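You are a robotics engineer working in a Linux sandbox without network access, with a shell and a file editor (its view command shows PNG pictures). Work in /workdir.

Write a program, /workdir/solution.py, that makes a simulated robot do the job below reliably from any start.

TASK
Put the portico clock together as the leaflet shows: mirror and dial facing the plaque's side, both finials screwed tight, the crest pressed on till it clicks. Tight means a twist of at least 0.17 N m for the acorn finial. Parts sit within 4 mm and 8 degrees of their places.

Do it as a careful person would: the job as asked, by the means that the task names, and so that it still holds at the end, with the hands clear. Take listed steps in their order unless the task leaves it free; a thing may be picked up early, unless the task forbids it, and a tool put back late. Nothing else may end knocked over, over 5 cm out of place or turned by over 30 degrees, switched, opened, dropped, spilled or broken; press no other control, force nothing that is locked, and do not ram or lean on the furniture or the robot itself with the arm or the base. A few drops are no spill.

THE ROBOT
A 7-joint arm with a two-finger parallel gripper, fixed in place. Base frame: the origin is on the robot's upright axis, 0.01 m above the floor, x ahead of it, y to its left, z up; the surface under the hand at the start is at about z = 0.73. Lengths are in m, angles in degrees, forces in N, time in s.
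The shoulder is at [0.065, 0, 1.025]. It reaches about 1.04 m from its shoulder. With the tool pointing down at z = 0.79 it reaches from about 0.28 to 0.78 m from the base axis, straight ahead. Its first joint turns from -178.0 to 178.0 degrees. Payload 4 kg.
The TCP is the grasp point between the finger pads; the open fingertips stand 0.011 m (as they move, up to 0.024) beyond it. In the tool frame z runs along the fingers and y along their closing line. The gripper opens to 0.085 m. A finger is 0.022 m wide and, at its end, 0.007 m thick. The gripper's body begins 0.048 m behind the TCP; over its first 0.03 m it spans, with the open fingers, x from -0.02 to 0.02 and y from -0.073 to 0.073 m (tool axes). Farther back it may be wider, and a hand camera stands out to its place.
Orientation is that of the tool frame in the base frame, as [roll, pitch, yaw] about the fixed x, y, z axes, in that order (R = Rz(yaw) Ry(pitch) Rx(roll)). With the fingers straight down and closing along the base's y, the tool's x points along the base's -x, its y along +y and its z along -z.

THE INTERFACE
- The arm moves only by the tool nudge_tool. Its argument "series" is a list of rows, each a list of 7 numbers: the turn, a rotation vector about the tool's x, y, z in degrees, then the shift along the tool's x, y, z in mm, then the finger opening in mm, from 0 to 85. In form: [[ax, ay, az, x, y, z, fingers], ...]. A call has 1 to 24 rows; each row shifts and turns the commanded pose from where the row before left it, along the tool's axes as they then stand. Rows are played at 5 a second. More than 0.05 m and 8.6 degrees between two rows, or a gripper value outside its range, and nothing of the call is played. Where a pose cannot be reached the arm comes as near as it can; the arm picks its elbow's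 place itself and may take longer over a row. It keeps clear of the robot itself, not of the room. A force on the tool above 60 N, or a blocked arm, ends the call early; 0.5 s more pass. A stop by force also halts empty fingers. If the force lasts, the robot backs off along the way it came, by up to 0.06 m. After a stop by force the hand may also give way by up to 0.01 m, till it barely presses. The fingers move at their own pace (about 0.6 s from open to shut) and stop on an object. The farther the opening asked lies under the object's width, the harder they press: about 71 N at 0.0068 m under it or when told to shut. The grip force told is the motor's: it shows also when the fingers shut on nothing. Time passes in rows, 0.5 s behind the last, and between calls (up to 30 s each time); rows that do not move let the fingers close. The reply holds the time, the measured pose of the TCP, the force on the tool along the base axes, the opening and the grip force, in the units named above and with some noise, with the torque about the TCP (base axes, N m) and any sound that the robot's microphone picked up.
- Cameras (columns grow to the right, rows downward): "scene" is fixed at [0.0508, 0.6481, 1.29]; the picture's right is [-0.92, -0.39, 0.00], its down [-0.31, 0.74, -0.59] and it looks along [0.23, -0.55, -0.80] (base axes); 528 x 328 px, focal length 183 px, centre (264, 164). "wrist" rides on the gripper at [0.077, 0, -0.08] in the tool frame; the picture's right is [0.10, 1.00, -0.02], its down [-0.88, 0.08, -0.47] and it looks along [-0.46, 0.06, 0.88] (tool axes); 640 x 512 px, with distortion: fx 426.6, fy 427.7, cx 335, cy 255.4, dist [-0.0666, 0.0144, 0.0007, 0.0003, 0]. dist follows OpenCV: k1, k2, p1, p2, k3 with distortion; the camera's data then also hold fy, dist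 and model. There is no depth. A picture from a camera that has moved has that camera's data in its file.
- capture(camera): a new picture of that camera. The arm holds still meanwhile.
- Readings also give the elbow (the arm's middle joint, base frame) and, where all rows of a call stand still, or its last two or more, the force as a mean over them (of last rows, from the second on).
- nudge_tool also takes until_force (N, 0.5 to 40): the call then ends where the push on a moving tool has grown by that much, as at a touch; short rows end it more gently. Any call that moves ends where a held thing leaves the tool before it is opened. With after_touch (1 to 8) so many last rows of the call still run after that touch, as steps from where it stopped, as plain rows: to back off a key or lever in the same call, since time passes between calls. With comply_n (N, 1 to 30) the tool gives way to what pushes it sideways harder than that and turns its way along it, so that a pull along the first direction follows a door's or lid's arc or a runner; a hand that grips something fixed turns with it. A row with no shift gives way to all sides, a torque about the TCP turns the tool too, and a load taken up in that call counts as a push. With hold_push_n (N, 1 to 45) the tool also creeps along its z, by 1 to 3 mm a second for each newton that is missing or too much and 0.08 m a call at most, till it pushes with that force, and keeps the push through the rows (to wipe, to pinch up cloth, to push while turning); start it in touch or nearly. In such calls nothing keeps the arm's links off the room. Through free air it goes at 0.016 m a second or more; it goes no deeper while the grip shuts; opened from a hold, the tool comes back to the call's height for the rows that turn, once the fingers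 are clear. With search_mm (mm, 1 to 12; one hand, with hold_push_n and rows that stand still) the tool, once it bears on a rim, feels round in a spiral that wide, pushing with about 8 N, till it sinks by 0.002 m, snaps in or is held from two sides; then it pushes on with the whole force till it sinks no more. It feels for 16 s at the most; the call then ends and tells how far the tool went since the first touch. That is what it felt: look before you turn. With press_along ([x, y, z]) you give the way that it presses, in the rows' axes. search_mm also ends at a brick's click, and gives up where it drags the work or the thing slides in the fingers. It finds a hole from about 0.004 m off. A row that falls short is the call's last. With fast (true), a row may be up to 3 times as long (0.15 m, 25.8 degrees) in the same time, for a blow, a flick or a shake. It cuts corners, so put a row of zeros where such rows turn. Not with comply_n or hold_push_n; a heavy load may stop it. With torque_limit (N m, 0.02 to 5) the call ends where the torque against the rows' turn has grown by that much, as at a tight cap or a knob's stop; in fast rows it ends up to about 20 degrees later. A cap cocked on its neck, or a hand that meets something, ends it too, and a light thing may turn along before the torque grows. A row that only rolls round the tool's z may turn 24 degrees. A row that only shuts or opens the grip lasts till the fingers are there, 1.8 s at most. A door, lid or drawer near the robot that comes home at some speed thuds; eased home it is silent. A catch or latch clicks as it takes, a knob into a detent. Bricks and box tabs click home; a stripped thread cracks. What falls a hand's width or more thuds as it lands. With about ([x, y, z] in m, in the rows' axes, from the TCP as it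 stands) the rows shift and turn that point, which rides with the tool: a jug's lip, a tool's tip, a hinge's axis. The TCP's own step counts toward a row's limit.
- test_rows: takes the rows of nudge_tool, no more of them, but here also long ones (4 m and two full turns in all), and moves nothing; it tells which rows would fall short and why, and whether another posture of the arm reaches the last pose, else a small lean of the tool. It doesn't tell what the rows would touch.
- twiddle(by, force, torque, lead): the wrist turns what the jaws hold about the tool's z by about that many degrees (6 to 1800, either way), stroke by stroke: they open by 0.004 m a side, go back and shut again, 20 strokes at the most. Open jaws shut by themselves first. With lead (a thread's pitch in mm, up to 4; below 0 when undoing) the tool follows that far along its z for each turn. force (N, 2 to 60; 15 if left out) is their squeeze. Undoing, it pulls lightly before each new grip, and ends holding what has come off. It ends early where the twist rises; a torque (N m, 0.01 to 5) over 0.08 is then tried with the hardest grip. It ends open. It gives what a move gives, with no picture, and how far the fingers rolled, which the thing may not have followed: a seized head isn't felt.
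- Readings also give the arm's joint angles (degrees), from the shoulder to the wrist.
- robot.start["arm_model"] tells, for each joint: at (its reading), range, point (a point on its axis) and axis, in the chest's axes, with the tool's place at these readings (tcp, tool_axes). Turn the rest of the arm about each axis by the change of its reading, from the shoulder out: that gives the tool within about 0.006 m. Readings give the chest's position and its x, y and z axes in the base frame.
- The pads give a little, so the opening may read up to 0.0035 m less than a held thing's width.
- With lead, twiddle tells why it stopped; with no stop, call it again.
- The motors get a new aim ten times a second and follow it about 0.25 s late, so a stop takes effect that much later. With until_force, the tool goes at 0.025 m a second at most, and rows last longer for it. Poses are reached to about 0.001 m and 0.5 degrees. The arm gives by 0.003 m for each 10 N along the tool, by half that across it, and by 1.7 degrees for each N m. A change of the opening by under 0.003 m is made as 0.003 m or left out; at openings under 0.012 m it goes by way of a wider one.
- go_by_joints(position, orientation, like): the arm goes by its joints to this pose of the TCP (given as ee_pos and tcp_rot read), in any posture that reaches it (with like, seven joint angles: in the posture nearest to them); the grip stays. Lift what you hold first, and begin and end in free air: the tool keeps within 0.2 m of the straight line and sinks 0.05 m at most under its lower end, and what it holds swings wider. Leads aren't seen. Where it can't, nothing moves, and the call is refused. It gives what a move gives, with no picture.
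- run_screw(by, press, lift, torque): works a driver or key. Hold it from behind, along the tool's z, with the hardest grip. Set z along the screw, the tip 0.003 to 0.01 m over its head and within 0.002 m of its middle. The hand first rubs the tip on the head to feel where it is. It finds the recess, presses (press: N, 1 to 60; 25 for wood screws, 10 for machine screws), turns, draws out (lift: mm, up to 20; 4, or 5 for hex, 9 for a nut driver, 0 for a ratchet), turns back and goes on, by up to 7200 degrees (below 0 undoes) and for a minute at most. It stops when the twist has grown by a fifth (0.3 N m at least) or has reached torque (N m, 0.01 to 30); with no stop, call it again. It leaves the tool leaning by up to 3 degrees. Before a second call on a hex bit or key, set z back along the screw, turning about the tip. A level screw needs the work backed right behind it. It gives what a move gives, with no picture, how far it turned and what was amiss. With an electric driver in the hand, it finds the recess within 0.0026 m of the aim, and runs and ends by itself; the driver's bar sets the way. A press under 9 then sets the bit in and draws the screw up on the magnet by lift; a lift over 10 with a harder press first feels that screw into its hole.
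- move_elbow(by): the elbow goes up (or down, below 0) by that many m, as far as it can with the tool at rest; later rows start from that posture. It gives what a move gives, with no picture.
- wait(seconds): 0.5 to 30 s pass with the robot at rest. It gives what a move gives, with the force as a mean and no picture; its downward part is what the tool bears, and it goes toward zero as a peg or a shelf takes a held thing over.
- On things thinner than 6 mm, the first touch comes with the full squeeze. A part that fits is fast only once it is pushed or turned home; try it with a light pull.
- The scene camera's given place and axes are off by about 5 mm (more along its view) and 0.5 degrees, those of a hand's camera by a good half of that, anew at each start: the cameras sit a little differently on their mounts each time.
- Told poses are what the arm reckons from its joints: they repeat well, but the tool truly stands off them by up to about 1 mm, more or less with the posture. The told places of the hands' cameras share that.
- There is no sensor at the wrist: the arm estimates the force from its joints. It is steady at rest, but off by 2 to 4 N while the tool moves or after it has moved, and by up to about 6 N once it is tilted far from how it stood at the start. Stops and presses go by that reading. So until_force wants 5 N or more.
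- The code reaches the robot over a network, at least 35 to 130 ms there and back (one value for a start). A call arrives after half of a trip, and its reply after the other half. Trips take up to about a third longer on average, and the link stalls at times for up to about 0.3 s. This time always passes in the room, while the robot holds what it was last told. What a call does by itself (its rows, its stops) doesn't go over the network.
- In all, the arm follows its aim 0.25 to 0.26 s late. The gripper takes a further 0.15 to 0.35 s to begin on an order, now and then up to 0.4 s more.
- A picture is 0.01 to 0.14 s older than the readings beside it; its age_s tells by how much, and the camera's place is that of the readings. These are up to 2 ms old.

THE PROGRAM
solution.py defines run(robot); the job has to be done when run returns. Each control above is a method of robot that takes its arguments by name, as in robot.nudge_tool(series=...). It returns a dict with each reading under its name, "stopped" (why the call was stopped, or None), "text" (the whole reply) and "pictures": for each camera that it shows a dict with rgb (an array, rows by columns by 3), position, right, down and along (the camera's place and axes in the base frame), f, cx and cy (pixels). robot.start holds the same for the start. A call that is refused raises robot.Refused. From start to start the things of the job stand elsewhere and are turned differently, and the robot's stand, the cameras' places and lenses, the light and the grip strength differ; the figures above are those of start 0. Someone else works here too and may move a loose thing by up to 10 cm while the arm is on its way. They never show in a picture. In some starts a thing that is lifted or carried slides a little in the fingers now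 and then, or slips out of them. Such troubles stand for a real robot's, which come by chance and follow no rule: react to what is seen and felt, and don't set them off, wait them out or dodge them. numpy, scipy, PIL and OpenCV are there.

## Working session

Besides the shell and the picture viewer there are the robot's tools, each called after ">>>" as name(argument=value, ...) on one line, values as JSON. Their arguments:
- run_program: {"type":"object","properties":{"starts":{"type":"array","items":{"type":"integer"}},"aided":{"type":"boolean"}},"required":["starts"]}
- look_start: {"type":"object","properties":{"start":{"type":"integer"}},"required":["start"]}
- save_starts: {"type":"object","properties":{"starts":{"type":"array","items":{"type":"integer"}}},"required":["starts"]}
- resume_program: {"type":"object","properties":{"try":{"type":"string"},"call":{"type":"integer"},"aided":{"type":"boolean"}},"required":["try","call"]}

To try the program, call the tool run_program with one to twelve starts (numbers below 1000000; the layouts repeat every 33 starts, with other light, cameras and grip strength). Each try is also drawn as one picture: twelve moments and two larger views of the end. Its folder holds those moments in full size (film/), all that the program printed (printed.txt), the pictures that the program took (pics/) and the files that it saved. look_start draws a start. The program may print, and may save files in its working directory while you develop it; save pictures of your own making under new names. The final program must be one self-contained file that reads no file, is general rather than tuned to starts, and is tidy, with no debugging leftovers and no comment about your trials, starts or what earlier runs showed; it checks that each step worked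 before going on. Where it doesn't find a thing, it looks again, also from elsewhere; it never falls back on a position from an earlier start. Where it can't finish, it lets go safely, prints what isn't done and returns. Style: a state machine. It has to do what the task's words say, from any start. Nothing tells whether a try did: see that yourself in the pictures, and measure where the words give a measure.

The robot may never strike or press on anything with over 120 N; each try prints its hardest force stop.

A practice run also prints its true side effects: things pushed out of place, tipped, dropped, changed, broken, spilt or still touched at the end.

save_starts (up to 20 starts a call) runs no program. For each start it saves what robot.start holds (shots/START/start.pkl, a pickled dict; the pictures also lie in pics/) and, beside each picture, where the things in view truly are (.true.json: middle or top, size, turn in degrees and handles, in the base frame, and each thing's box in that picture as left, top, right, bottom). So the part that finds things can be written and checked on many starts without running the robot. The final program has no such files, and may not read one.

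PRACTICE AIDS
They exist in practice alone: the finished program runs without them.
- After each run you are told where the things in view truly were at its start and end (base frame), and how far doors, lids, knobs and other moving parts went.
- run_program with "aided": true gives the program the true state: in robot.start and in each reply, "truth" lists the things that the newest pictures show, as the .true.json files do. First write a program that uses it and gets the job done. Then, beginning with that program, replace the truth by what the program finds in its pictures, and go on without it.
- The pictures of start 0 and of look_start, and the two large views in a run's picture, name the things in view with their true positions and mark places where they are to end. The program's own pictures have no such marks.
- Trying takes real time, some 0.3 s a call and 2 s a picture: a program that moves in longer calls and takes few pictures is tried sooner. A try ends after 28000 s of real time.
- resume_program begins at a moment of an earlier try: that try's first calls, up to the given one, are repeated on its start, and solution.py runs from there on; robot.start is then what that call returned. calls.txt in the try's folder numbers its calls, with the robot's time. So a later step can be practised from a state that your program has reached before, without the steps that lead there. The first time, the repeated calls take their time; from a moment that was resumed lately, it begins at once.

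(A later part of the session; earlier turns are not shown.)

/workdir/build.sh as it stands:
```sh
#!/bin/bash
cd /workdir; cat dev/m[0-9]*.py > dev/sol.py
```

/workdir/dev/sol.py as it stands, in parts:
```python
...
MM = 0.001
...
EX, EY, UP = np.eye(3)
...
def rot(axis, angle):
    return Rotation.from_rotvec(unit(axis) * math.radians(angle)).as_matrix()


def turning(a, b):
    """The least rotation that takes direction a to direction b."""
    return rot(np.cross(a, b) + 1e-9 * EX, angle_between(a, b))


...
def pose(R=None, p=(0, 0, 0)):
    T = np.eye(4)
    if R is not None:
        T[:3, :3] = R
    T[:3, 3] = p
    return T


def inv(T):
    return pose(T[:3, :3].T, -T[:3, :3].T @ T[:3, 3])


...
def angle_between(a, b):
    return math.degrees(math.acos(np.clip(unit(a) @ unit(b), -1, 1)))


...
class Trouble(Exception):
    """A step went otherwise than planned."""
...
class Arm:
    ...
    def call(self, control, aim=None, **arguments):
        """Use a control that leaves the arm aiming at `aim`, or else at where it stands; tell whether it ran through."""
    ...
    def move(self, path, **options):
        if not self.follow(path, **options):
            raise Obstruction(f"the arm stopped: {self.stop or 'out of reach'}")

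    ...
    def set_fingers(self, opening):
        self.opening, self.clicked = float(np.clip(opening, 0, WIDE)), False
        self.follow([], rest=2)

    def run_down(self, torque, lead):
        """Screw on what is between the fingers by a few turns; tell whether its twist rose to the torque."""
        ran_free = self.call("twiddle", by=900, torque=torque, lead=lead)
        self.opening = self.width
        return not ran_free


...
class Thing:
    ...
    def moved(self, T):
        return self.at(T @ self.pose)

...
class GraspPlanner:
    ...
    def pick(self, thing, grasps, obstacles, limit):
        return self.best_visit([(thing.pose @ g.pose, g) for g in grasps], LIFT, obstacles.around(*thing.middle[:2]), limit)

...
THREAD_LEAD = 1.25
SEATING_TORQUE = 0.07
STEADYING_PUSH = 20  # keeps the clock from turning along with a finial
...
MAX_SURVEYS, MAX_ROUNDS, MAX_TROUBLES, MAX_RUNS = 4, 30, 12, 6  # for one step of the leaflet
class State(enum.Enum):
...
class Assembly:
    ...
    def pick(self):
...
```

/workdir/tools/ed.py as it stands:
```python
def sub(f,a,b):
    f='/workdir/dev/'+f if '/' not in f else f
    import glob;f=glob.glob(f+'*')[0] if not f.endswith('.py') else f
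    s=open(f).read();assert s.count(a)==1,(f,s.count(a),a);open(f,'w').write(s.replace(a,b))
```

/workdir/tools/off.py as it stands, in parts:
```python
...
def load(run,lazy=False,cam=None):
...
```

```bash
cd /workdir/tools; cat > e1.py <<'E'
from ed import sub
sub('m12','''    def run_down(self, torque, lead):
        """Screw on what is between the fingers by a few turns; tell whether its twist rose to the torque."""
        ran_free = self.call("twiddle", by=900, torque=torque, lead=lead)
        self.opening = self.width
        return not ran_free
''','''    def run_down(self, angle, torque, lead):
        """Screw on what is between the fingers; tell whether its twist rose to the torque."""
        self.call("twiddle", by=angle, torque=torque, lead=lead)
        self.opening = self.width
        if self.stop and "twist" not in self.stop:
            raise Trouble(f"the screwing stopped: {self.stop}")
        return bool(self.stop)
''')
sub('m70','''        self.engaged = True
        while self.height > -4 * MM and self.runs < MAX_RUNS:
            self.runs += 1
            seated = self.arm.run_down(SEATING_TORQUE, THREAD_LEAD)
            log("screwed to", round(self.height / MM, 1), seated)  #DEV
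            if seated:
                return State.TIGHTEN
        return State.RELEASE
''','''        arm, load, fresh = self.arm, self.scene.load, not self.engaged
        finial, self.engaged = load.held.moved(arm.pose), True
        if fresh and angle_between(arm.pose[:3, 2], -UP) < 4:
            arm.run_down(120, SEATING_TORQUE, THREAD_LEAD)
        while self.height > -5 * MM and self.runs < MAX_RUNS:
            self.runs += 1
            self.wind_back(finial)
            seated = arm.run_down(900, SEATING_TORQUE, THREAD_LEAD)
            log("screwed to", round(self.height / MM, 1), seated)  #DEV
            if seated:
                return State.TIGHTEN
            finial = load.held.moved(arm.pose)
        return State.RELEASE

    def wind_back(self, finial):
        """Set the open hand square on the finial's axis, with the wrist's strokes about its mid-range."""
        arm, transfer = self.arm, self.transfer
        rise = (inv(transfer.thing.pose) @ transfer.pick.pose)[2, 3]
        square = pose(turning(arm.pose[:3, 2], -UP) @ arm.pose[:3, :3], finial.pose[:3, 3] + rise * UP)
        arm.set_fingers(transfer.pick.opening)
        arm.move([square @ pose(rot(UP, share * (arm.joints[6] - STROKE / 2))) for share in (0, 0.5, 1)])
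        self.scene.load.held = finial.moved(inv(square))
''')
sub('m70','''        back = 85 * (arm.joints[6] < arm.kinematics.low[6] + 80)
''','')
sub('m70','''for turn in (-back - 8, -back)])''','''for turn in (-8, 0)])''')
sub('m70','''        push = min(STEADYING_PUSH, arm.grip_force / 3)
''','''        if not arm.holding:
            raise Trouble("the fingers didn't close on the finial")
        push = min(STEADYING_PUSH, max(arm.grip_force / 3, 5))
''')
sub('m70','''THREAD_LEAD = 1.25
''','''THREAD_LEAD, STROKE = 1.25, 160  # mm for each turn of a finial, and degrees for each stroke of the wrist
''')
E
python e1.py; cd ..; ./build.sh; awk '/^== /{n=substr($3,2)+0} n>=318&&n<=330' runs/025_start162/log.txt | grep -v -E "yaws" | sed -E "s/\{[^}]*\}//; s/F\[[^]]*\]//" | uniq -c | cut -c1-230 | head -30; grep -n -A14 "^ *318" runs/025_start162/calls.txt | cut -c1-200 | head; cat /tmp/s1.txt /tmp/s2.txt
```

```text
      1 == CHOOSE @318 cpu165 rss332
      1 PLAN finial ('finial', False, 102, 24, [3.9, 47.0, 43.0, 0.9, 0.3])
      1   #319 nudge5  t721.1/1250 p[-0.1323,0.5441,0.8683]  M-0.04 w37.9/0 q[110,45,2,72,-2,63,-32] 
      1   #320 capture v84
      1   #321 nudge13  t727.0/1254 p[-0.1732,0.524,0.8357]  M-0.1 w37.9/0 q[108,76,-67,52,80,111,-25] out of reach,approached as far as the arm can: row 12 (row 12: the arm would meet the robot's body; short by 0.008 m and 7.0 de
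      5   REFUSED go_by_joints it found no way there; nothing moved
      1   #322 nudge2  t728.1/1255 p[-0.1734,0.5233,0.8349]  M-0.08 w37.9/0 q[108,76,-67,52,80,111,-26] out of reach,approached as far as the arm can: row 1 (row 1: the arm would meet the robot's body; short by 0.024 m and 8.0 deg
      1 TROUBLE CHOOSE the arm stopped: out of reach
      1 == RECOVER @322 cpu166 rss332
      1   #323 nudge11  t730.9/1257 p[-0.1736,0.523,0.8861]  M-0.21 w37.9/0 q[109,73,-71,49,82,117,-23] 
      1 == CHOOSE @323 cpu166 rss332
      1 PLAN finial ('finial', False, 102, 24, [3.9, 47.0, 43.0, 0.9, 0.3])
      1   #324 nudge12  t735.3/1261 p[-0.1336,0.5443,0.8693]  M-0.05 w37.9/0 q[81,64,-72,70,59,83,-68] 
      1   #325 go_by  t738.5/1263 p[-0.1365,0.5117,0.8376]  M-0.07 w37.9/0 q[102,50,-18,71,15,68,-41] 
      1   #326 go_by  t740.0/1264 p[-0.1328,0.544,0.8682]  M-0.26 w37.9/0 q[109,45,-1,72,1,63,-33] 
      1   #327 capture v85
      1   #328 nudge11  t745.1/1268 p[-0.1712,0.5248,0.8358]  M-0.08 w37.9/0 q[108,72,-60,53,73,106,-26] out of reach,approached as far as the arm can: row 10 (row 10: the arm would meet the robot's body; short by 0.007 m and 7.0 
      5   REFUSED go_by_joints it found no way there; nothing moved
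      1   #329 nudge2  t746.2/1269 p[-0.1708,0.5242,0.8348]  M-0.13 w37.9/0 q[108,72,-60,53,73,106,-26] out of reach,approached as far as the arm can: row 1 (row 1: the arm would meet the robot's body; short by 0.02 m and 7.0 degr
      1 TROUBLE CHOOSE the arm stopped: out of reach
      1 == RECOVER @329 cpu168 rss332
      1   #330 nudge11  t749.0/1270 p[-0.1708,0.5243,0.8859]  M-0.03 w37.9/0 q[109,69,-62,50,73,111,-23] 
      1 == CHOOSE @330 cpu168 rss332
      1 PLAN finial ('finial', False, 102, 24, [3.9, 47.0, 43.0, 0.9, 0.3])
      1   #331 nudge11  t753.1/1274 p[-0.1328,0.5441,0.8692]  M-0.23 w37.9/0 q[83,60,-63,70,52,78,-65] 
      1   #332 go_by  t756.2/1276 p[-0.1337,0.5298,0.8538]  M-0.14 w37.9/0 q[106,47,-9,72,7,65,-37] 
      1   #333 go_by  t757.3/1277 p[-0.1327,0.5441,0.8686]  M-0.1 w37.9/0 q[109,45,-1,72,1,63,-33] 
      1   #334 capture v86
      1   #335 nudge11  t762.4/1281 p[-0.1712,0.5256,0.8359]  M0.06 w37.9/0 q[108,72,-60,52,72,106,-26] out of reach,approached as far as the arm can: row 10 (row 10: the arm would meet the robot's body; short by 0.007 m and 7.0 d
      5   REFUSED go_by_joints it found no way there; nothing moved
318:318 718.1 s nudge_tool
319-319 721.1 s nudge_tool
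320-320 721.2 s capture
321-321 727.0 s nudge_tool
322-322 728.1 s nudge_tool
323-323 730.9 s nudge_tool
324-324 735.3 s nudge_tool
325-325 738.5 s go_by_joints
326-326 740.0 s go_by_joints
327-327 740.1 s capture
024_start145 missing [] bad [] mirror 0.64 drum 0.72 low {} 65
024_start148 missing [] bad [] mirror 0.55 drum 0.69 low {} 62
024_start150 missing [] bad [] mirror 0.66 drum 0.59 low {} 58
024_start152 missing [] bad ['bridge rest:d6,t0/0,y0'] mirror 0.65 drum 0.65 low {} 65
024_start154 missing [] bad [] mirror 0.62 drum 0.57 low {} 60
025_start156 missing [] bad [] mirror 0.77 drum 0.55 low {} 57
025_start158 missing [] bad ['mirror:d15,t0/0,y0'] mirror 0.48 drum 0.69 low {'mirror': 0.48} 67
025_start160 missing [] bad [] mirror 0.70 drum 0.73 low {} 57
025_start162 missing [] bad [] mirror 0.60 drum 0.75 low {} 53
025_start164 missing [] bad [] mirror 0.64 drum 0.72 low {} 63
024_start147 missing [] bad ['bridge rest:d8,t0/0,y0'] mirror 0.62 drum 0.72 low {} 68
024_start149 missing [] bad [] mirror 0.58 drum 0.73 low {} 61
024_start151 missing [] bad [] mirror 0.64 drum 0.65 low {} 61
024_start153 missing [] bad [] mirror 0.77 drum 0.68 low {} 53
025_start155 missing [] bad [] mirror 0.57 drum 0.75 low {} 59
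025_start157 missing [] bad [] mirror 0.66 drum 0.70 low {} 52
025_start159 missing [] bad [] mirror 0.73 drum 0.50 low {'drum': 0.5} 64
025_start161 missing [] bad [] mirror 0.62 drum 0.57 low {'finial': 0.49} 71
025_start163 missing [] bad [] mirror 0.69 drum 0.67 low {} 60
```

```bash
cd /workdir && ls && wc -l dev/m*.py && cat build.sh && cat dev/stub.py
```

```text
L.sh
R.sh
S.sh
YAWS
Z.sh
build.sh
dev
exp.py
limit.txt
mem.log
pics
resume.txt
runs
shots
solution.py
start0
tools
view
    97 dev/m00_head.py
    73 dev/m10_kin.py
   104 dev/m12_arm.py
   210 dev/m20_shapes.py
   173 dev/m22_parts.py
   140 dev/m30_camera.py
    76 dev/m32_colour.py
    91 dev/m34_fit.py
   284 dev/m36_find.py
   211 dev/m50_route.py
   214 dev/m52_grasp.py
   296 dev/m60_scene.py
    43 dev/m62_hand.py
   253 dev/m64_errands.py
   386 dev/m70_machine.py
  2651 total
23:10 applied: hand model, router margins, shunned visits, SCREW/TIGHTEN, resync. mem.log = memory monitor (nohup)
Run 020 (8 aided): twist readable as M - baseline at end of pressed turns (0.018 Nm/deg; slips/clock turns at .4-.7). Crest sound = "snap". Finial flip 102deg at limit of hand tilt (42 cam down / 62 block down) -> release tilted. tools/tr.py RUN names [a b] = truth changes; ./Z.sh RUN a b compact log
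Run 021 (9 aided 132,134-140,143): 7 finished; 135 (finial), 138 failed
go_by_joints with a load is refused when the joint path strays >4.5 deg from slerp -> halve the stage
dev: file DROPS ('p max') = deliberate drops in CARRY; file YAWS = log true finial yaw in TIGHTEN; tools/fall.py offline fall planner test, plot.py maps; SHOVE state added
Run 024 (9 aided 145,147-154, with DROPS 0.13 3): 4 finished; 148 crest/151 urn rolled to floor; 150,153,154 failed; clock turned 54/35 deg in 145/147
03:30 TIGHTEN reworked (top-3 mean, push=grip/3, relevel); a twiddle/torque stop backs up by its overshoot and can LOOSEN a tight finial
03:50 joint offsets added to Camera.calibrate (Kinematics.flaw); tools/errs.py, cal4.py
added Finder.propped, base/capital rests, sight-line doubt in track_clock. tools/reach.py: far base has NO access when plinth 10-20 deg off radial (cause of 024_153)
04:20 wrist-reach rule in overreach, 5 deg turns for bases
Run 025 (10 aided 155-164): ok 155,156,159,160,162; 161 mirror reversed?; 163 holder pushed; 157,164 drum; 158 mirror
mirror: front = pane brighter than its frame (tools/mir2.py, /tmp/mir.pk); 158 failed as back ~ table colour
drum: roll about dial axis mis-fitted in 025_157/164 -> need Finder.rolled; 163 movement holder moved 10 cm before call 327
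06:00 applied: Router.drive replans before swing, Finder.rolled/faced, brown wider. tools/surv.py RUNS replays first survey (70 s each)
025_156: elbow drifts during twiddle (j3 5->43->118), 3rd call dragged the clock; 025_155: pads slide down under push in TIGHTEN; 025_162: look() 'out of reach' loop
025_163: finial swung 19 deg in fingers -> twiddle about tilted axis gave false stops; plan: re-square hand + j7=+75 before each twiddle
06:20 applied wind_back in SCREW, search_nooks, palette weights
#!/bin/bash
cd /workdir; cat dev/m[0-9]*.py > dev/sol.py
import sys,os;os.environ['OMP_NUM_THREADS']=os.environ['OPENBLAS_NUM_THREADS']='1';sys.path.insert(0,'/workdir/dev')
from devrun import run
```

```bash
cd /workdir && cat dev/m60*.py
```

```text
# ------------------------------------------------------------------------------------------------
# What the robot believes to be on the table
# ------------------------------------------------------------------------------------------------
TABLE_ABOUT = 0.74
SURVEY_HEIGHT = 0.35
CLOSE_LOOK, WIDE_LOOK = 0.19, 0.36
# The shares of their edges that pictures have to bear out.
CLOCK_SUPPORT, PART_SUPPORT = 0.36, 0.4
# Arcs about the shoulder: radius, first and last bearing, and the tool's outward lean and roll.
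SURVEY_ARCS = ((0.46, 80, -8, 0, -90), (0.58, 8, 100, 5, 90), (0.76, 95, 0, 32, 150))


def around(point, radius):
    return point + radius * np.array([heading(angle) for angle in range(0, 360, 30)])


def hand_axes(direction, lean, roll, toward=0):
    """The tool pointing down, leaned `toward` degrees aside of the outward direction, and rolled."""
    return rot(heading(direction + toward - 90), lean) @ rot(UP, direction) @ rot(EY, 180) @ rot(UP, roll)


def sits(part, place):
    """Whether a part is in its place, with something to spare."""
    off = inv(place) @ part.pose
    turn = 0 if part.kind in ROUND else bearing(off[:3, 0])
    turn = (turn + 45) % 90 - 45 if part.kind == "capital" else turn
    return norm(off[:3, 3]) < 3 * MM and math.hypot(angle_between(off[:3, 2], UP), turn) < 6.5


class Scene:
    def __init__(self, arm, kinds):
        self.arm, self.kinematics, self.router = arm, arm.kinematics, Router(arm)
        self.camera = Camera(arm.robot.start["pictures"]["wrist"], arm.pose, arm.kinematics)
        self.table = TABLE_ABOUT
        self.palette = self.surroundings = self.clock = self.load = None
        self.things, self.missing, self.clock_lost = [], list(kinds), False
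        self.shifts = itertools.count(0, 0.4)

    @property
    def everything(self):
        return [self.clock] + self.things

    @property
    def parts(self):
        return [thing for thing in self.things if thing.kind not in HOLDERS]

    def others(self, *left_out):
        return [thing for thing in self.everything if thing not in left_out]

    def obstacles(self, *left_out):
        if self.clock is None:
            return Obstacles(9 * UP[None], self.table + 0.2)
        clouds = [thing.cloud for thing in self.others(*left_out)]
        return Obstacles(np.concatenate([self.surroundings.clutter(self.everything), *clouds]), self.table)

    def remove(self, thing):
        """Forget a loose part. The table is bare where it stood, but the bridge may have hidden its rest."""
        self.things.remove(thing)
        if thing.kind != "bridge":
            self.surroundings.bare |= self.surroundings.under(self.surroundings.on_table([thing])) & self.surroundings.extent

    @property
    def burden(self):
        return self.load.held.cloud if self.load else None

    def travel(self, goal, posture=None):
        obstacles = self.obstacles()
        legs = self.router.plan(goal, obstacles, self.burden, posture)
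        if legs is None:
            raise Obstruction("no clear way leads there")
        self.router.drive(legs, obstacles, self.burden)

    def back_away(self):
        """Take the empty hand a little way back or up, whichever has more room."""
        arm, obstacles = self.arm, self.obstacles()
        inward = -heading(bearing(arm.aim[:3, 3] - self.kinematics.shoulder))
        ways = [self.router.line(arm.aim, shifted(arm.aim, 50 * MM * away), arm.joints, slack=6)
                for away in (UP, -arm.aim[:3, 2], unit(UP + inward))]
        way = max(filter(None, ways), key=lambda way: sum(self.router.room(s, obstacles, None) for s in way), default=None)
        if way and arm.aim[2, 3] < self.table + 0.4:
            arm.follow([way[-1][0]], step=5 * MM, until_force=15)

    def snap(self):
        picture = self.arm.robot.capture(camera="wrist")["pictures"]["wrist"]
        view = View(picture, self.camera, self.arm.joints, self.arm.width)
        if self.load:
            self.load.follow_slip(view, self.everything)
            view.held = [self.load.held.moved(view.tool)]
        return view

    def look(self, thing, count, distance):
        """Take pictures of a thing from different sides."""
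        obstacles, views = self.obstacles(), []
        spot = apply(self.camera.mount, distance * unit([0, -0.17, 1]))
        direction = bearing(thing.middle - self.kinematics.shoulder)
        options = []
        for (lean, toward), roll in itertools.product(
                [(0, 0), *itertools.product((20, 40), (0, 50, -50, 100, -100)), (60, 0)], range(-150, 151, 30)):
            R = hand_axes(direction, lean, roll, toward)
            T = pose(R, thing.middle - R @ spot)
            eye, corners = apply(T, self.camera.mount[:3, 3]), thing.placed(thing.shape.hull)
            for q in [q for q in self.kinematics.postures(T) if abs(q[4]) < 80 and q[5] > 15]:
                hidden = np.mean(np.any([np.zeros(len(corners), bool)] + [
                    other.hides(corners, eye) for other in self.others(thing)], axis=0))
                face_on = abs(unit(eye - thing.middle) @ thing.pose[:3, 1]) * (thing.kind in ("mirror", "drum"))
                options.append((self.kinematics.strain(q) + 4 * hidden - 4 * face_on, T, q, eye))

        def cost(option):
            base, _, q, eye = option
            repeats = sum(max(0, 55 - angle_between(eye - thing.middle, view.eye - thing.middle)) for view in views)
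            return base + repeats / 12 + abs(q - self.arm.joints).max() / 120

        while len(views) < count and options:
            options.sort(key=cost)
            _, T, q, _ = options.pop(0)
            roomy = self.router.room((T, q), obstacles, self.burden) > GOOD_MARGIN
            legs = roomy and self.router.plan(T, obstacles, self.burden, q)
            if legs:
                self.router.drive(legs, obstacles, self.burden)
                views.append(self.snap())
        return views

    def find(self, kinds, views, known, region, hints=()):
        low, high = region.min(0) - 0.05, region.max(0) + 0.05
        top = max([self.table + 0.2] + [hint.cloud[:, 2].max() + 0.025 for hint in hints])
        volume = Volume(self.palette, views, (*low[:2], self.table - 0.025), np.r_[high[:2], top], known)
        scale = self.clock.scale if self.clock else 1.0
        return Finder(self.palette, views, hints).find(kinds, scale, volume, self.table, region, known)

    def overview(self):
        """Pictures of the whole table, from other standpoints each time."""
        views, shift = [], next(self.shifts) % 1
        for radius, first, last, lean, roll in SURVEY_ARCS:
            for direction in np.linspace(first, last, 6) + 18 * (shift - round(shift)):
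                place = self.kinematics.shoulder * [1, 1, 0] + (radius - 0.04 * shift) * heading(direction)
                self.travel(pose(hand_axes(direction, lean, roll), place + (TABLE_ABOUT + SURVEY_HEIGHT) * UP))
                views.append(self.snap())
        return views

    def measure_plinth(self, views):
        """Find the plinth; close views of it settle the camera's mount, the table's height and the scale."""
        self.camera.calibrate(views)
        self.palette = Palette(views)
        self.surroundings = Surroundings(self.palette, views, self.table)
        found = self.find(["plinth"], views, [], self.surroundings.top)
        if not found:
            raise Trouble("the plinth isn't to be seen")
        self.clock = found[0]
        self.surroundings.carve(views, found)
        close = self.look(self.clock, 5, 0.3)
        self.camera.calibrate(views + close)
        self.clock, _ = fit(self.clock, close + best_views(self.clock, views, [], 4), [],
                            [5 * MM] * 3 + [0, 0, 0.05, 0.02])
        self.table = self.clock.pose[2, 3]
        return close

    def survey(self):
        """Look over the whole table for the clock and the loose parts, and map what is in the way."""
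        views = self.overview()
        if self.clock is None:
            views += self.measure_plinth(views)
        else:
            self.find_clock(views)
        self.surroundings = Surroundings(self.palette, views, self.table)
        hints, self.missing, self.things = self.things, self.missing + [part.kind for part in self.parts], []
        self.discover(views, self.surroundings.top, hints, HOLDERS)
        if self.missing:  # parts beside others stand out once those are known
            self.discover(views, self.surroundings.top, hints)
        self.surroundings.carve(views, self.everything)

    def search_nooks(self, kind):
        """Look round the large things for a missing part that they may hide."""
        for thing in self.everything:
            if kind in self.missing and thing.radius > 0.05:
                self.discover(self.look(thing, 3, WIDE_LOOK), around(thing.middle, 0.7 * WIDE_LOOK), ())

    def discover(self, views, region, hints, holders=()):
        """Add the missing parts that the pictures show in a region, and return them."""
        found = self.find([*self.missing, *holders], views, self.everything, region, hints) if views else []
        self.things[:0] = found
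        for thing in found:
            if thing.kind in self.missing:
                self.missing.remove(thing.kind)
        return found

    def track_clock(self, views, guesses=()):
        """Follow the clock's small shifts; tell whether the pictures bear it out, or show too little to tell."""
        others = self.things
        points = [point for outline in outlines(self.clock, views, others, 3) for point in outline.points]
        if len(points) < 100:
            log("clock hidden")  #DEV
            return True
        clock, support = max((fit(guess, best_views(guess, views, others, 5) or views, others,
                                  [2 * MM, 2 * MM, 0, 0, 0, 0.03, 0], 12) for guess in (self.clock, *guesses)),
                             key=lambda fitted: fitted[1])
        if len(views) == 1:  # the flatter the line of sight, the less it tells of the distance
            middle = np.mean(points, axis=0)
            sight = unit(clock.placed(middle) - views[0].eye)
            level, shift = sight * [1, 1, 0], clock.placed(middle) - self.clock.placed(middle)
            if norm(np.cross(shift, sight)) < 3 * MM:
                clock = clock.moved(pose(None, -shift @ level * level / (1 + 1.5 * sight[2] ** 2)))
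        log("clock", np.round(support, 2), show(inv(self.clock.pose) @ clock.pose))  #DEV
        if support > CLOCK_SUPPORT:
            self.clock = clock
        return support > CLOCK_SUPPORT

    def find_clock(self, views):
        """Find the clock, also if it has been shifted or turned a good deal."""
        guesses = [varied(self.clock, [0, 0, 0, 0, 0, turn, 0]) for turn in (-0.2, -0.1, 0.1, 0.2)]
        for found in self.find(["plinth"], views, [], around(self.clock.middle, 0.25), [self.clock]) if views else ():
            turn = bearing(found.pose[:3, 0]) + 180 * (gap(found.pose, self.clock.pose)[1] > 90)
            guesses.append(self.clock.at(pose(rot(UP, turn), (*found.pose[:2, 3], self.table))))
        self.clock_lost = not self.track_clock(views, guesses)
        if self.clock_lost:
            raise Trouble("the clock isn't to be seen where it stood")

    def shows(self, thing, view, others):
        """Whether a picture has the thing's colours in its place, or shows too little of that place to tell."""
        points = thing.placed(thing.shape.hull)
        seen = in_sight(points, view, others) & (norm(points - view.eye) < 0.45)
        seen[seen] = ~view.finger_mask[tuple(view.project(points[seen]).round().astype(int).T[::-1])]
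        return seen.mean() < 0.8 or self.palette.likeness(thing, [view], others)[0] > 0.12

    def renew(self, thing, distances, count=2):
        """Look for a loose part near its old place, from each of the distances till it is found.

        Returns what was found and the last pictures."""
        hints = [thing, varied(thing, [0, 0, 0, 0, 0, math.pi, 0])]
        views = self.look(thing, count, distances[0])
        self.remove(thing)
        self.missing.append(thing.kind)
        found = self.discover(views, around(thing.middle, distances[0] * 0.7), hints)
        for distance in distances[1:]:
            if not any(new.kind == thing.kind for new in found):
                views = self.look(thing, 3, distance)
                found += self.discover(views, around(thing.middle, distance * 0.7), hints)
        return found, views

    def locate(self, thing, count):
        """Look at a loose part, and for any neighbour that is gone; return it if it lay about as expected."""
        found, views = self.renew(thing, (CLOSE_LOOK + thing.radius, WIDE_LOOK), count)
        self.review(views, found)
        return next((new for new in found if new.kind == thing.kind and norm(new.middle - thing.middle) < 0.04), None)

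    def review(self, views, certain):
        """Look for the parts that the pictures should show and don't."""
        if views:
            self.surroundings.see(views)
        for part in self.parts:
            best = best_views(part, views, self.others(part), 2)
            if part not in certain and best and not any(self.shows(part, view, self.others(part)) for view in best):
                log("GONE", part.kind)  #DEV
                self.renew(part, (WIDE_LOOK,))

    def after_fall(self, part):
        """Look for a missing part around where it came down, and for what it may have hit."""
        part = part.rested(part.up, self.table)
        views = self.look(part, 3, WIDE_LOOK)
        if views:
            self.track_clock(views)
            self.review(views, self.discover(views, around(part.middle, 0.7 * WIDE_LOOK), [part]))

    def glimpse(self, part, seat):
        """Whether a picture from where the hand stands shows a part in its seat on the clock."""
        view = self.snap()
        if not self.track_clock([view]):
            return False
        place = self.clock.pose @ seat
        seen, support = fit(part.at(place), [view], self.others(part), [MM, MM, 0, 0, 0, 0.1, 0], 12)
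        log("glimpse", show(inv(place) @ seen.pose), round(support, 2))  #DEV
        return support > PART_SUPPORT and sits(seen, place)

    def inspect(self, part, seat):
        """Look from several sides at a part that should be in its seat; return it if it is in or over it."""
        views = self.look(part, 3, CLOSE_LOOK + part.radius)
        if not self.track_clock(views):
            self.find_clock(self.look(self.clock, 3, WIDE_LOOK))
        place = self.clock.pose @ seat
        guesses = [part.at(place @ pose(rot(UP, turn), rise * MM * UP))
                   for rise in (0, 5, 10, 15) for turn in ((0, 30, 60) if part.kind == "capital" else (0,))]
        seen, support = max((fit(guess, views, self.others(part), [3 * MM] * 3 + [0.1] * 3 + [0]) for guess in guesses),
                            key=lambda fitted: fitted[1])
        sighted, _ = fit(self.clock, views, self.things, [MM] * 3 + [0] * 4, 4)
        if len(views) > 1 and gap(sighted.pose, self.clock.pose)[0] < 3 * MM:  # an error that both share cancels out
            seen = seen.moved(self.clock.pose @ inv(sighted.pose))
        log("sighted", show(inv(self.clock.pose) @ sighted.pose))  #DEV
        log("inspect", show(inv(place) @ seen.pose), round(support, 2))  #DEV
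        self.things.remove(part)
        if support > PART_SUPPORT:
            self.things.insert(0, seen)
            return seen
        self.missing.append(part.kind)
        self.after_fall(part)
        return None
```

```bash
cd /workdir && cat dev/m70*.py
```

```text
# ------------------------------------------------------------------------------------------------
# The state machine
# ------------------------------------------------------------------------------------------------
SQUEEZE = 12 * MM
THREAD_LEAD, STROKE = 1.25, 160  # mm for each turn of a finial, and degrees for each stroke of the wrist
SEATING_TORQUE = 0.07
STEADYING_PUSH = 20  # keeps the clock from turning along with a finial
TIGHT, TIGHTENING = 0.25, 0.32  # N m: the least twist to accept, and the twist to go for
PRESS_FORCES = (25, 35, 45)
MAX_SURVEYS, MAX_ROUNDS, MAX_TROUBLES, MAX_RUNS = 4, 30, 12, 6  # for one step of the leaflet


class State(enum.Enum):
    SURVEY = enum.auto()
    CHOOSE = enum.auto()
    PICK = enum.auto()
    SLIDE = enum.auto()
    SHOVE = enum.auto()
    FIND_CLOCK = enum.auto()
    LIFT = enum.auto()
    CARRY = enum.auto()
    SET_DOWN = enum.auto()
    INSERT = enum.auto()
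    SCREW = enum.auto()
    TIGHTEN = enum.auto()
    PRESS = enum.auto()
    RELEASE = enum.auto()
    CHECK = enum.auto()
    RECOVER = enum.auto()
    LET_GO = enum.auto()
    FINISH = enum.auto()
    DONE = enum.auto()


FASTENINGS = {"finial": State.SCREW, "crest": State.PRESS}


class Assembly:
    """Each state has a method of its name, which returns the next state or raises Trouble."""

    def __init__(self, robot):
        self.todo = [step for group in LEAFLET for step in group]
        self.arm = Arm(robot)
        self.scene = Scene(self.arm, [step.kind for step in self.todo])
        self.errands = Errands(self.scene)
        self.transfer = None  # the one under way
        self.seat = None  # its target, relative to the clock
        self.bottomed = self.engaged = self.fastened = False  # what was felt at that seat
        self.located = []  # the parts seen from close by since the hand last touched anything
        self.surveys = self.rounds = self.troubles = self.retries = self.runs = 0

    def advance(self, state):
        try:
            return getattr(self, state.name.lower())()
        except Trouble as trouble:
            print(f"{state.name}: {trouble}")
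            log("TROUBLE", state.name, trouble)  #DEV
            self.troubles += 1
            if isinstance(trouble, Obstruction) and state in (State.PICK, State.SHOVE, State.CARRY):
                self.errands.planner.shunned.append((self.transfer.place if self.scene.load else self.transfer.pick).pose)
            return State.RECOVER if self.troubles <= MAX_TROUBLES else State.FINISH

    @property
    def step(self):
        return self.transfer.step

    def goal(self, height):
        """The tool's pose that has the held part at a height over its target."""
        target = self.scene.clock.pose @ self.seat if self.step else self.transfer.target
        return shifted(target @ inv(self.scene.load.held.pose), height * UP)

    @property
    def height(self):
        return (self.arm.pose - self.goal(0))[2, 3]

    @property
    def aside(self):
        return norm(((self.arm.pose - self.goal(0)) @ self.scene.load.held.pose)[:2, 3])

    def steer(self, height, step, force):
        """Go to a height over the target, unless a touch comes first."""
        return self.arm.follow([self.arm.corrected(self.goal(height))], step=step, until_force=force)

    def sink(self, height, step, force):
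        """Go straight down to a height over the target, unless a touch comes first."""
        return self.height < height or self.arm.follow(
            [shifted(self.arm.aim, (height - self.height) * UP)], step=step, until_force=force)

    def withdraw(self, visit):
        self.arm.set_fingers(visit.opening)
        self.arm.follow([shifted(self.arm.aim, (visit.standoff - visit.pose)[:3, 3])], step=15 * MM)

    def survey(self):
        self.surveys += 1
        self.located = []
        if self.surveys > MAX_SURVEYS:
            return State.FINISH
        self.scene.survey()
        self.scene.search_nooks(self.todo[0].kind)
        log("missing", self.scene.missing, "holders", len(self.scene.things) - len(self.scene.parts))  #DEV
        return State.CHOOSE

    def choose(self):
        """Plan the next transfer; plan it again after a close look at the part that it takes."""
        scene = self.scene
        self.rounds += 1
        if not self.todo or self.rounds > MAX_ROUNDS:
            return State.FINISH
        steps = [step for step in self.todo if step.kind == self.todo[0].kind]
        self.transfer = self.errands.next_transfer(steps)
        tr = self.transfer  #DEV
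        log("PLAN", steps[0].kind, tr and (tr.thing.kind, bool(self.step), round(tr.thing.tilt), round(tr.grasp.width / MM), np.round([tr.cost, angle_between(tr.pick.pose[:3, 2], -UP), angle_between(tr.place.pose[:3, 2], -UP), tr.pick.cost, tr.place.cost], 1).tolist()))  #DEV
        if self.transfer and self.transfer.thing in (scene.clock, *self.located):
            return State.PICK
        wanted = [self.transfer.thing] if self.transfer else [
            part for part in scene.parts if part.kind == steps[0].kind and part not in self.located]
        if not wanted:
            self.transfer = self.errands.shove(steps[0].kind)
            return State.SHOVE if self.transfer else State.SURVEY
        self.located.append(scene.locate(wanted[0], 2 + min(self.troubles, 2)))
        compare(self.located[-1])  #DEV
        return State.CHOOSE

    def pick(self):
        scene, arm, transfer = self.scene, self.arm, self.transfer
        visit, grasp, others = transfer.pick, transfer.grasp, scene.others(transfer.thing)
        self.located, self.retries, self.runs = [], 0, 0
        self.bottomed = self.engaged = self.fastened = False
        self.seat = inv(scene.clock.pose) @ transfer.target
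        arm.opening = visit.opening
        scene.travel(visit.standoff, visit.posture)
        thing, support = refit(transfer.thing, scene.snap(), others, 2 * MM, 0.05)
        log("standoff", ((thing.middle - transfer.thing.middle) / MM).round(1), round(support, 2))  #DEV
        if support < 0.3 or norm(thing.middle - transfer.thing.middle) > 3 * MM:
            raise Trouble(f"the {thing.kind} isn't where it was seen")
        goal = thing.pose @ grasp.pose
        if arm.follow([blend(goal, visit.standoff, 0.15)], step=5 * MM, until_force=10):
            if not arm.follow([arm.corrected(goal)], step=2 * MM, until_force=8):
                arm.follow([goal], step=2 * MM, until_force=8)
        if gap(arm.pose, goal)[0] > 3 * MM:
            self.withdraw(visit)
            raise Obstruction(f"the fingers met something on their way to the {thing.kind}")
        arm.set_fingers(grasp.width - SQUEEZE)
        load = Load(thing, grasp, scene.snap(), others)
        log("grip", round(grasp.width / MM, 1), round(arm.width / MM, 1), arm.reply["grasp_force"], show(inv(goal) @ arm.pose), round(load.support, 2))  #DEV
        compare(load.held.moved(arm.pose))  #DEV
        if not arm.holding or abs(arm.width - grasp.width + MM) > 3.5 * MM or load.support < 0.3:
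            self.withdraw(visit)
            raise Trouble(f"the fingers didn't close on the {thing.kind} as planned")
        if transfer.thing is scene.clock:
            return State.SLIDE
        scene.remove(transfer.thing)
        scene.load = load
        if self.step and self.step.kind in FASTENINGS and self.aside < 3 * MM and self.height > -5 * MM:
            return FASTENINGS[self.step.kind]
        return State.LIFT

    def slide(self):
        arm, scene, start = self.arm, self.scene, self.arm.pose
        scene.clock_lost = True
        try:
            arm.move([self.transfer.target @ inv(scene.clock.pose) @ arm.aim], step=5 * MM, until_force=25)
        finally:
            moved = arm.pose @ inv(start) @ scene.clock.pose
            scene.clock = scene.clock.at(pose(rot(UP, bearing(moved[:3, 0])), (*moved[:2, 3], scene.table)))
            self.withdraw(self.transfer.place)
        return State.FIND_CLOCK

    def shove(self):
        arm, scene, transfer = self.arm, self.scene, self.transfer
        self.located, arm.opening = [], transfer.pick.opening
        scene.travel(transfer.pick.standoff, transfer.pick.posture)
        pushed = arm.follow([transfer.pick.pose, transfer.place.pose], step=4 * MM, until_force=10)
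        self.withdraw(transfer.pick)
        scene.clock_lost = transfer.thing is scene.clock
        if not pushed:
            raise Obstruction(f"the fingers met something while they pushed the {transfer.thing.kind}")
        if scene.clock_lost:
            scene.clock = scene.clock.at(transfer.target)
            return State.FIND_CLOCK
        scene.remove(transfer.thing)
        scene.things.insert(0, transfer.thing.at(transfer.target))
        return State.CHOOSE

    def find_clock(self):
        self.scene.find_clock(self.scene.look(self.scene.clock, 3, WIDE_LOOK))
        compare(self.scene.clock)  #DEV
        return State.CARRY if self.scene.load else State.CHOOSE

    def lift(self):
        """Raise the part till it is off any rod and out of any socket."""
        obstacles, part = self.scene.obstacles(), self.scene.load.held.moved(self.arm.pose)
        rise = next((rise for rise in np.arange(0 if self.retries else LIFT, 0.17, 10 * MM)
                     if obstacles.load_room(part.cloud + (rise - 5 * MM) * UP) > 3 * MM), LIFT)
        self.arm.move([shifted(self.arm.aim, rise * UP)], step=5 * MM, until_force=20)
        return State.FIND_CLOCK if self.step and self.retries == 2 else State.CARRY

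    def carry(self):
        """Bring the part over its target, and see there how it sits in the fingers and where the clock is."""
        scene, hover = self.scene, self.goal(self.transfer.depth + HOVER)
        scene.travel(hover, scene.router.continued(hover, self.transfer.place.posture))
        view = scene.snap()
        compare(scene.load.held.moved(self.arm.pose))  #DEV
        if not self.arm.holding:
            raise Trouble("the part is no longer in the fingers")
        if not self.step:
            return State.SET_DOWN
        if scene.load.support < 0.25:
            raise Trouble("the part has moved in the fingers")
        if not scene.track_clock([view]) and self.retries < 2:
            raise Trouble("the clock isn't where it stood")
        compare(scene.clock)  #DEV
        distance, angle = gap(self.goal(0), self.transfer.place.pose)
        if distance > 4 * MM or angle > 3:
            self.transfer = self.errands.adjusted(self.transfer, self.goal(0), inv(scene.load.held.pose))
        return State.INSERT

    def set_down(self):
        if self.steer(5 * MM, 2 * MM, 8):
            self.sink(-6 * MM, MM, 5)
        elif self.height > 10 * MM:
            self.arm.push_down(8, search_mm=4)
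        log("seated at", round(self.height / MM, 1))  #DEV
        return State.RELEASE

    def insert(self):
        """Lower the part onto its rod or into its socket, feeling for the hole where it meets a rim."""
        kind, depth = self.step.kind, self.transfer.depth
        entered = all(self.steer(depth + height * MM, step * MM, force)
                      for height, step, force in ((8, 2, 8), (4, 2, 8), (-6, 1, 6)))
        log("entered" if entered else "BLOCKED at", round((self.height - depth) / MM, 1), "aside", round(self.aside / MM, 1))  #DEV
        if kind == "finial" and not entered and self.height < depth + 3 * MM:
            return State.SCREW
        if self.height > depth - 3 * MM:
            self.arm.push_down(8, search_mm=4)
            log("found at", show(inv(self.goal(depth)) @ self.arm.pose))  #DEV
        if kind == "finial" or self.aside > 7.5 * MM or self.height > depth + 3 * MM:
            raise Trouble(f"the {kind} didn't find its rod or socket")
        free = self.sink(4 * MM, 5 * MM if depth > 30 * MM else 2 * MM, 10) and self.sink(-6 * MM, MM, 6)
        for feeling in ({}, {"search_mm": 2}):
            if self.height > 2.5 * MM and kind not in FASTENINGS:
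                log("STUCK at", round(self.height / MM, 1))  #DEV
                self.arm.push_down(12, rows=8, **feeling)
        log("seated at", round(self.height / MM, 1))  #DEV
        if free or self.height > depth - 3 * MM or (self.height > 20 * MM and self.retries < 2):
            raise Trouble(f"the {kind} didn't come to its seat")
        return FASTENINGS.get(kind, State.RELEASE)

    def screw(self):
        """Run the finial down its thread till it meets the bridge."""
        arm, load, fresh = self.arm, self.scene.load, not self.engaged
        finial, self.engaged = load.held.moved(arm.pose), True
        if fresh and angle_between(arm.pose[:3, 2], -UP) < 4:
            arm.run_down(120, SEATING_TORQUE, THREAD_LEAD)
        while self.height > -5 * MM and self.runs < MAX_RUNS:
            self.runs += 1
            self.wind_back(finial)
            seated = arm.run_down(900, SEATING_TORQUE, THREAD_LEAD)
            log("screwed to", round(self.height / MM, 1), seated)  #DEV
            if seated:
                return State.TIGHTEN
            finial = load.held.moved(arm.pose)
        return State.RELEASE

    def wind_back(self, finial):
        """Set the open hand square on the finial's axis, with the wrist's strokes about its mid-range."""
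        arm, transfer = self.arm, self.transfer
        rise = (inv(transfer.thing.pose) @ transfer.pick.pose)[2, 3]
        square = pose(turning(arm.pose[:3, 2], -UP) @ arm.pose[:3, :3], finial.pose[:3, 3] + rise * UP)
        arm.set_fingers(transfer.pick.opening)
        arm.move([square @ pose(rot(UP, share * (arm.joints[6] - STROKE / 2))) for share in (0, 0.5, 1)])
        self.scene.load.held = finial.moved(inv(square))

    def tighten(self):
        """Turn the seated finial on by small steps till the wrist feels the twist."""
        arm, twists, twist = self.arm, [], 0
        start = shifted(arm.aim, (1.5 * MM - self.height) * UP)
        arm.move([start @ pose(rot(UP, turn)) for turn in (-8, 0)])
        idle = [arm.moment]
        arm.set_fingers(self.transfer.grasp.width - SQUEEZE)
        idle.append(arm.moment)
        if not arm.holding:
            raise Trouble("the fingers didn't close on the finial")
        push = min(STEADYING_PUSH, max(arm.grip_force / 3, 5))
        arm.push_down(push, rows=4)
        idle.append(arm.moment)
        yaws(self)  #DEV
        while twist < TIGHTENING and len(twists) < 15 and self.height > -2.5 * MM:
            arm.move([arm.aim @ pose(rot(UP, turn)) for turn in (1.5, 3, 4.5)], hold_push_n=push)
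            twists.append(arm.moment - np.mean(idle))
            twist = sum(sorted(twists)[-3:]) / 3
            yaws(self)  #DEV
        self.fastened = twist >= TIGHT
        log("twists", np.round(idle, 2), np.round(twists, 2), self.fastened)  #DEV
        arm.push_down(2, rows=4)
        return State.RELEASE if self.fastened else State.SCREW

    def press(self):
        arm, self.engaged = self.arm, True
        for force in PRESS_FORCES:
            if not arm.clicked:
                arm.push_down(force, rows=15)
                log("pressed to", round(self.height / MM, 1), arm.clicked)  #DEV
        if not arm.clicked:
            self.sink(self.height - 4 * MM, MM / 2, 10)
        self.fastened = arm.clicked
        arm.push_down(2, rows=12)
        log("eased to", round(self.height / MM, 1), arm.clicked)  #DEV
        return State.RELEASE

    def release(self):
        scene = self.scene
        self.bottomed = abs(self.height) < 2.5 * MM and self.aside < 3 * MM
        scene.things.insert(0, scene.load.held.moved(self.goal(0)))
        scene.load = None
        self.withdraw(self.transfer.place)
        return State.CHECK if self.step else State.CHOOSE

    def check(self):
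        """Count the step as done only if the part is seen in its seat."""
        scene, kind = self.scene, self.step.kind
        part = scene.things[0]
        if not (self.bottomed and scene.glimpse(part, self.seat)):
            part = scene.inspect(part, self.seat)
            self.located.append(part)
            if part is None or not sits(part, scene.clock.pose @ self.seat):
                raise Trouble(f"the {kind} doesn't sit in its place")
        if kind in FASTENINGS and not self.fastened:
            self.located.append(part)
            raise Trouble(f"the {kind} isn't fast yet")
        compare(part.at(scene.clock.pose @ self.seat))  #DEV
        scene.things.remove(part)
        scene.clock = scene.clock.with_part(kind, self.seat)
        self.todo.remove(self.step)
        self.surveys = self.rounds = self.troubles = 0
        return State.CHOOSE

    def recover(self):
        """Go on after a trouble: try again, then put the part back, and at last let go of it."""
        scene, arm = self.scene, self.arm
        if not scene.load:
            scene.back_away()
            if scene.clock is None or self.troubles % 5 == 0:
                return State.SURVEY
            return State.FIND_CLOCK if scene.clock_lost else State.CHOOSE
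        arm.set_fingers(arm.opening)
        self.retries += 1
        if self.engaged or (not arm.holding and self.step and self.aside < 6 * MM):
            return State.RELEASE
        if not arm.holding or self.retries > 6:
            return State.LET_GO
        if self.retries == 4:
            self.transfer = self.transfer.undone()
        return State.LIFT

    def let_go(self):
        """Leave the part where it is or has fallen, and look for it."""
        scene = self.scene
        part = scene.load.held.moved(self.arm.pose)
        self.empty_hand()
        scene.missing.append(part.kind)
        scene.after_fall(part)
        return State.CHOOSE

    def empty_hand(self):
        arm = self.arm
        if arm.holding:
            arm.follow([shifted(arm.aim, (self.scene.table - arm.aim[2, 3]) * UP)], step=4 * MM, until_force=7)
            arm.set_fingers(arm.width + 10 * MM)
        self.scene.load = None
        self.scene.back_away()

    def finish(self):
        with contextlib.suppress(Trouble):
            self.empty_hand()
        if self.todo:
            print("Not done:", ", ".join(step.kind for step in self.todo))
        else:
            print("The clock is put together.")
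        return State.DONE


def run(robot):
    assembly, state = Assembly(robot), State.SURVEY
    while state is not State.DONE:
        state = assembly.advance(state)
```

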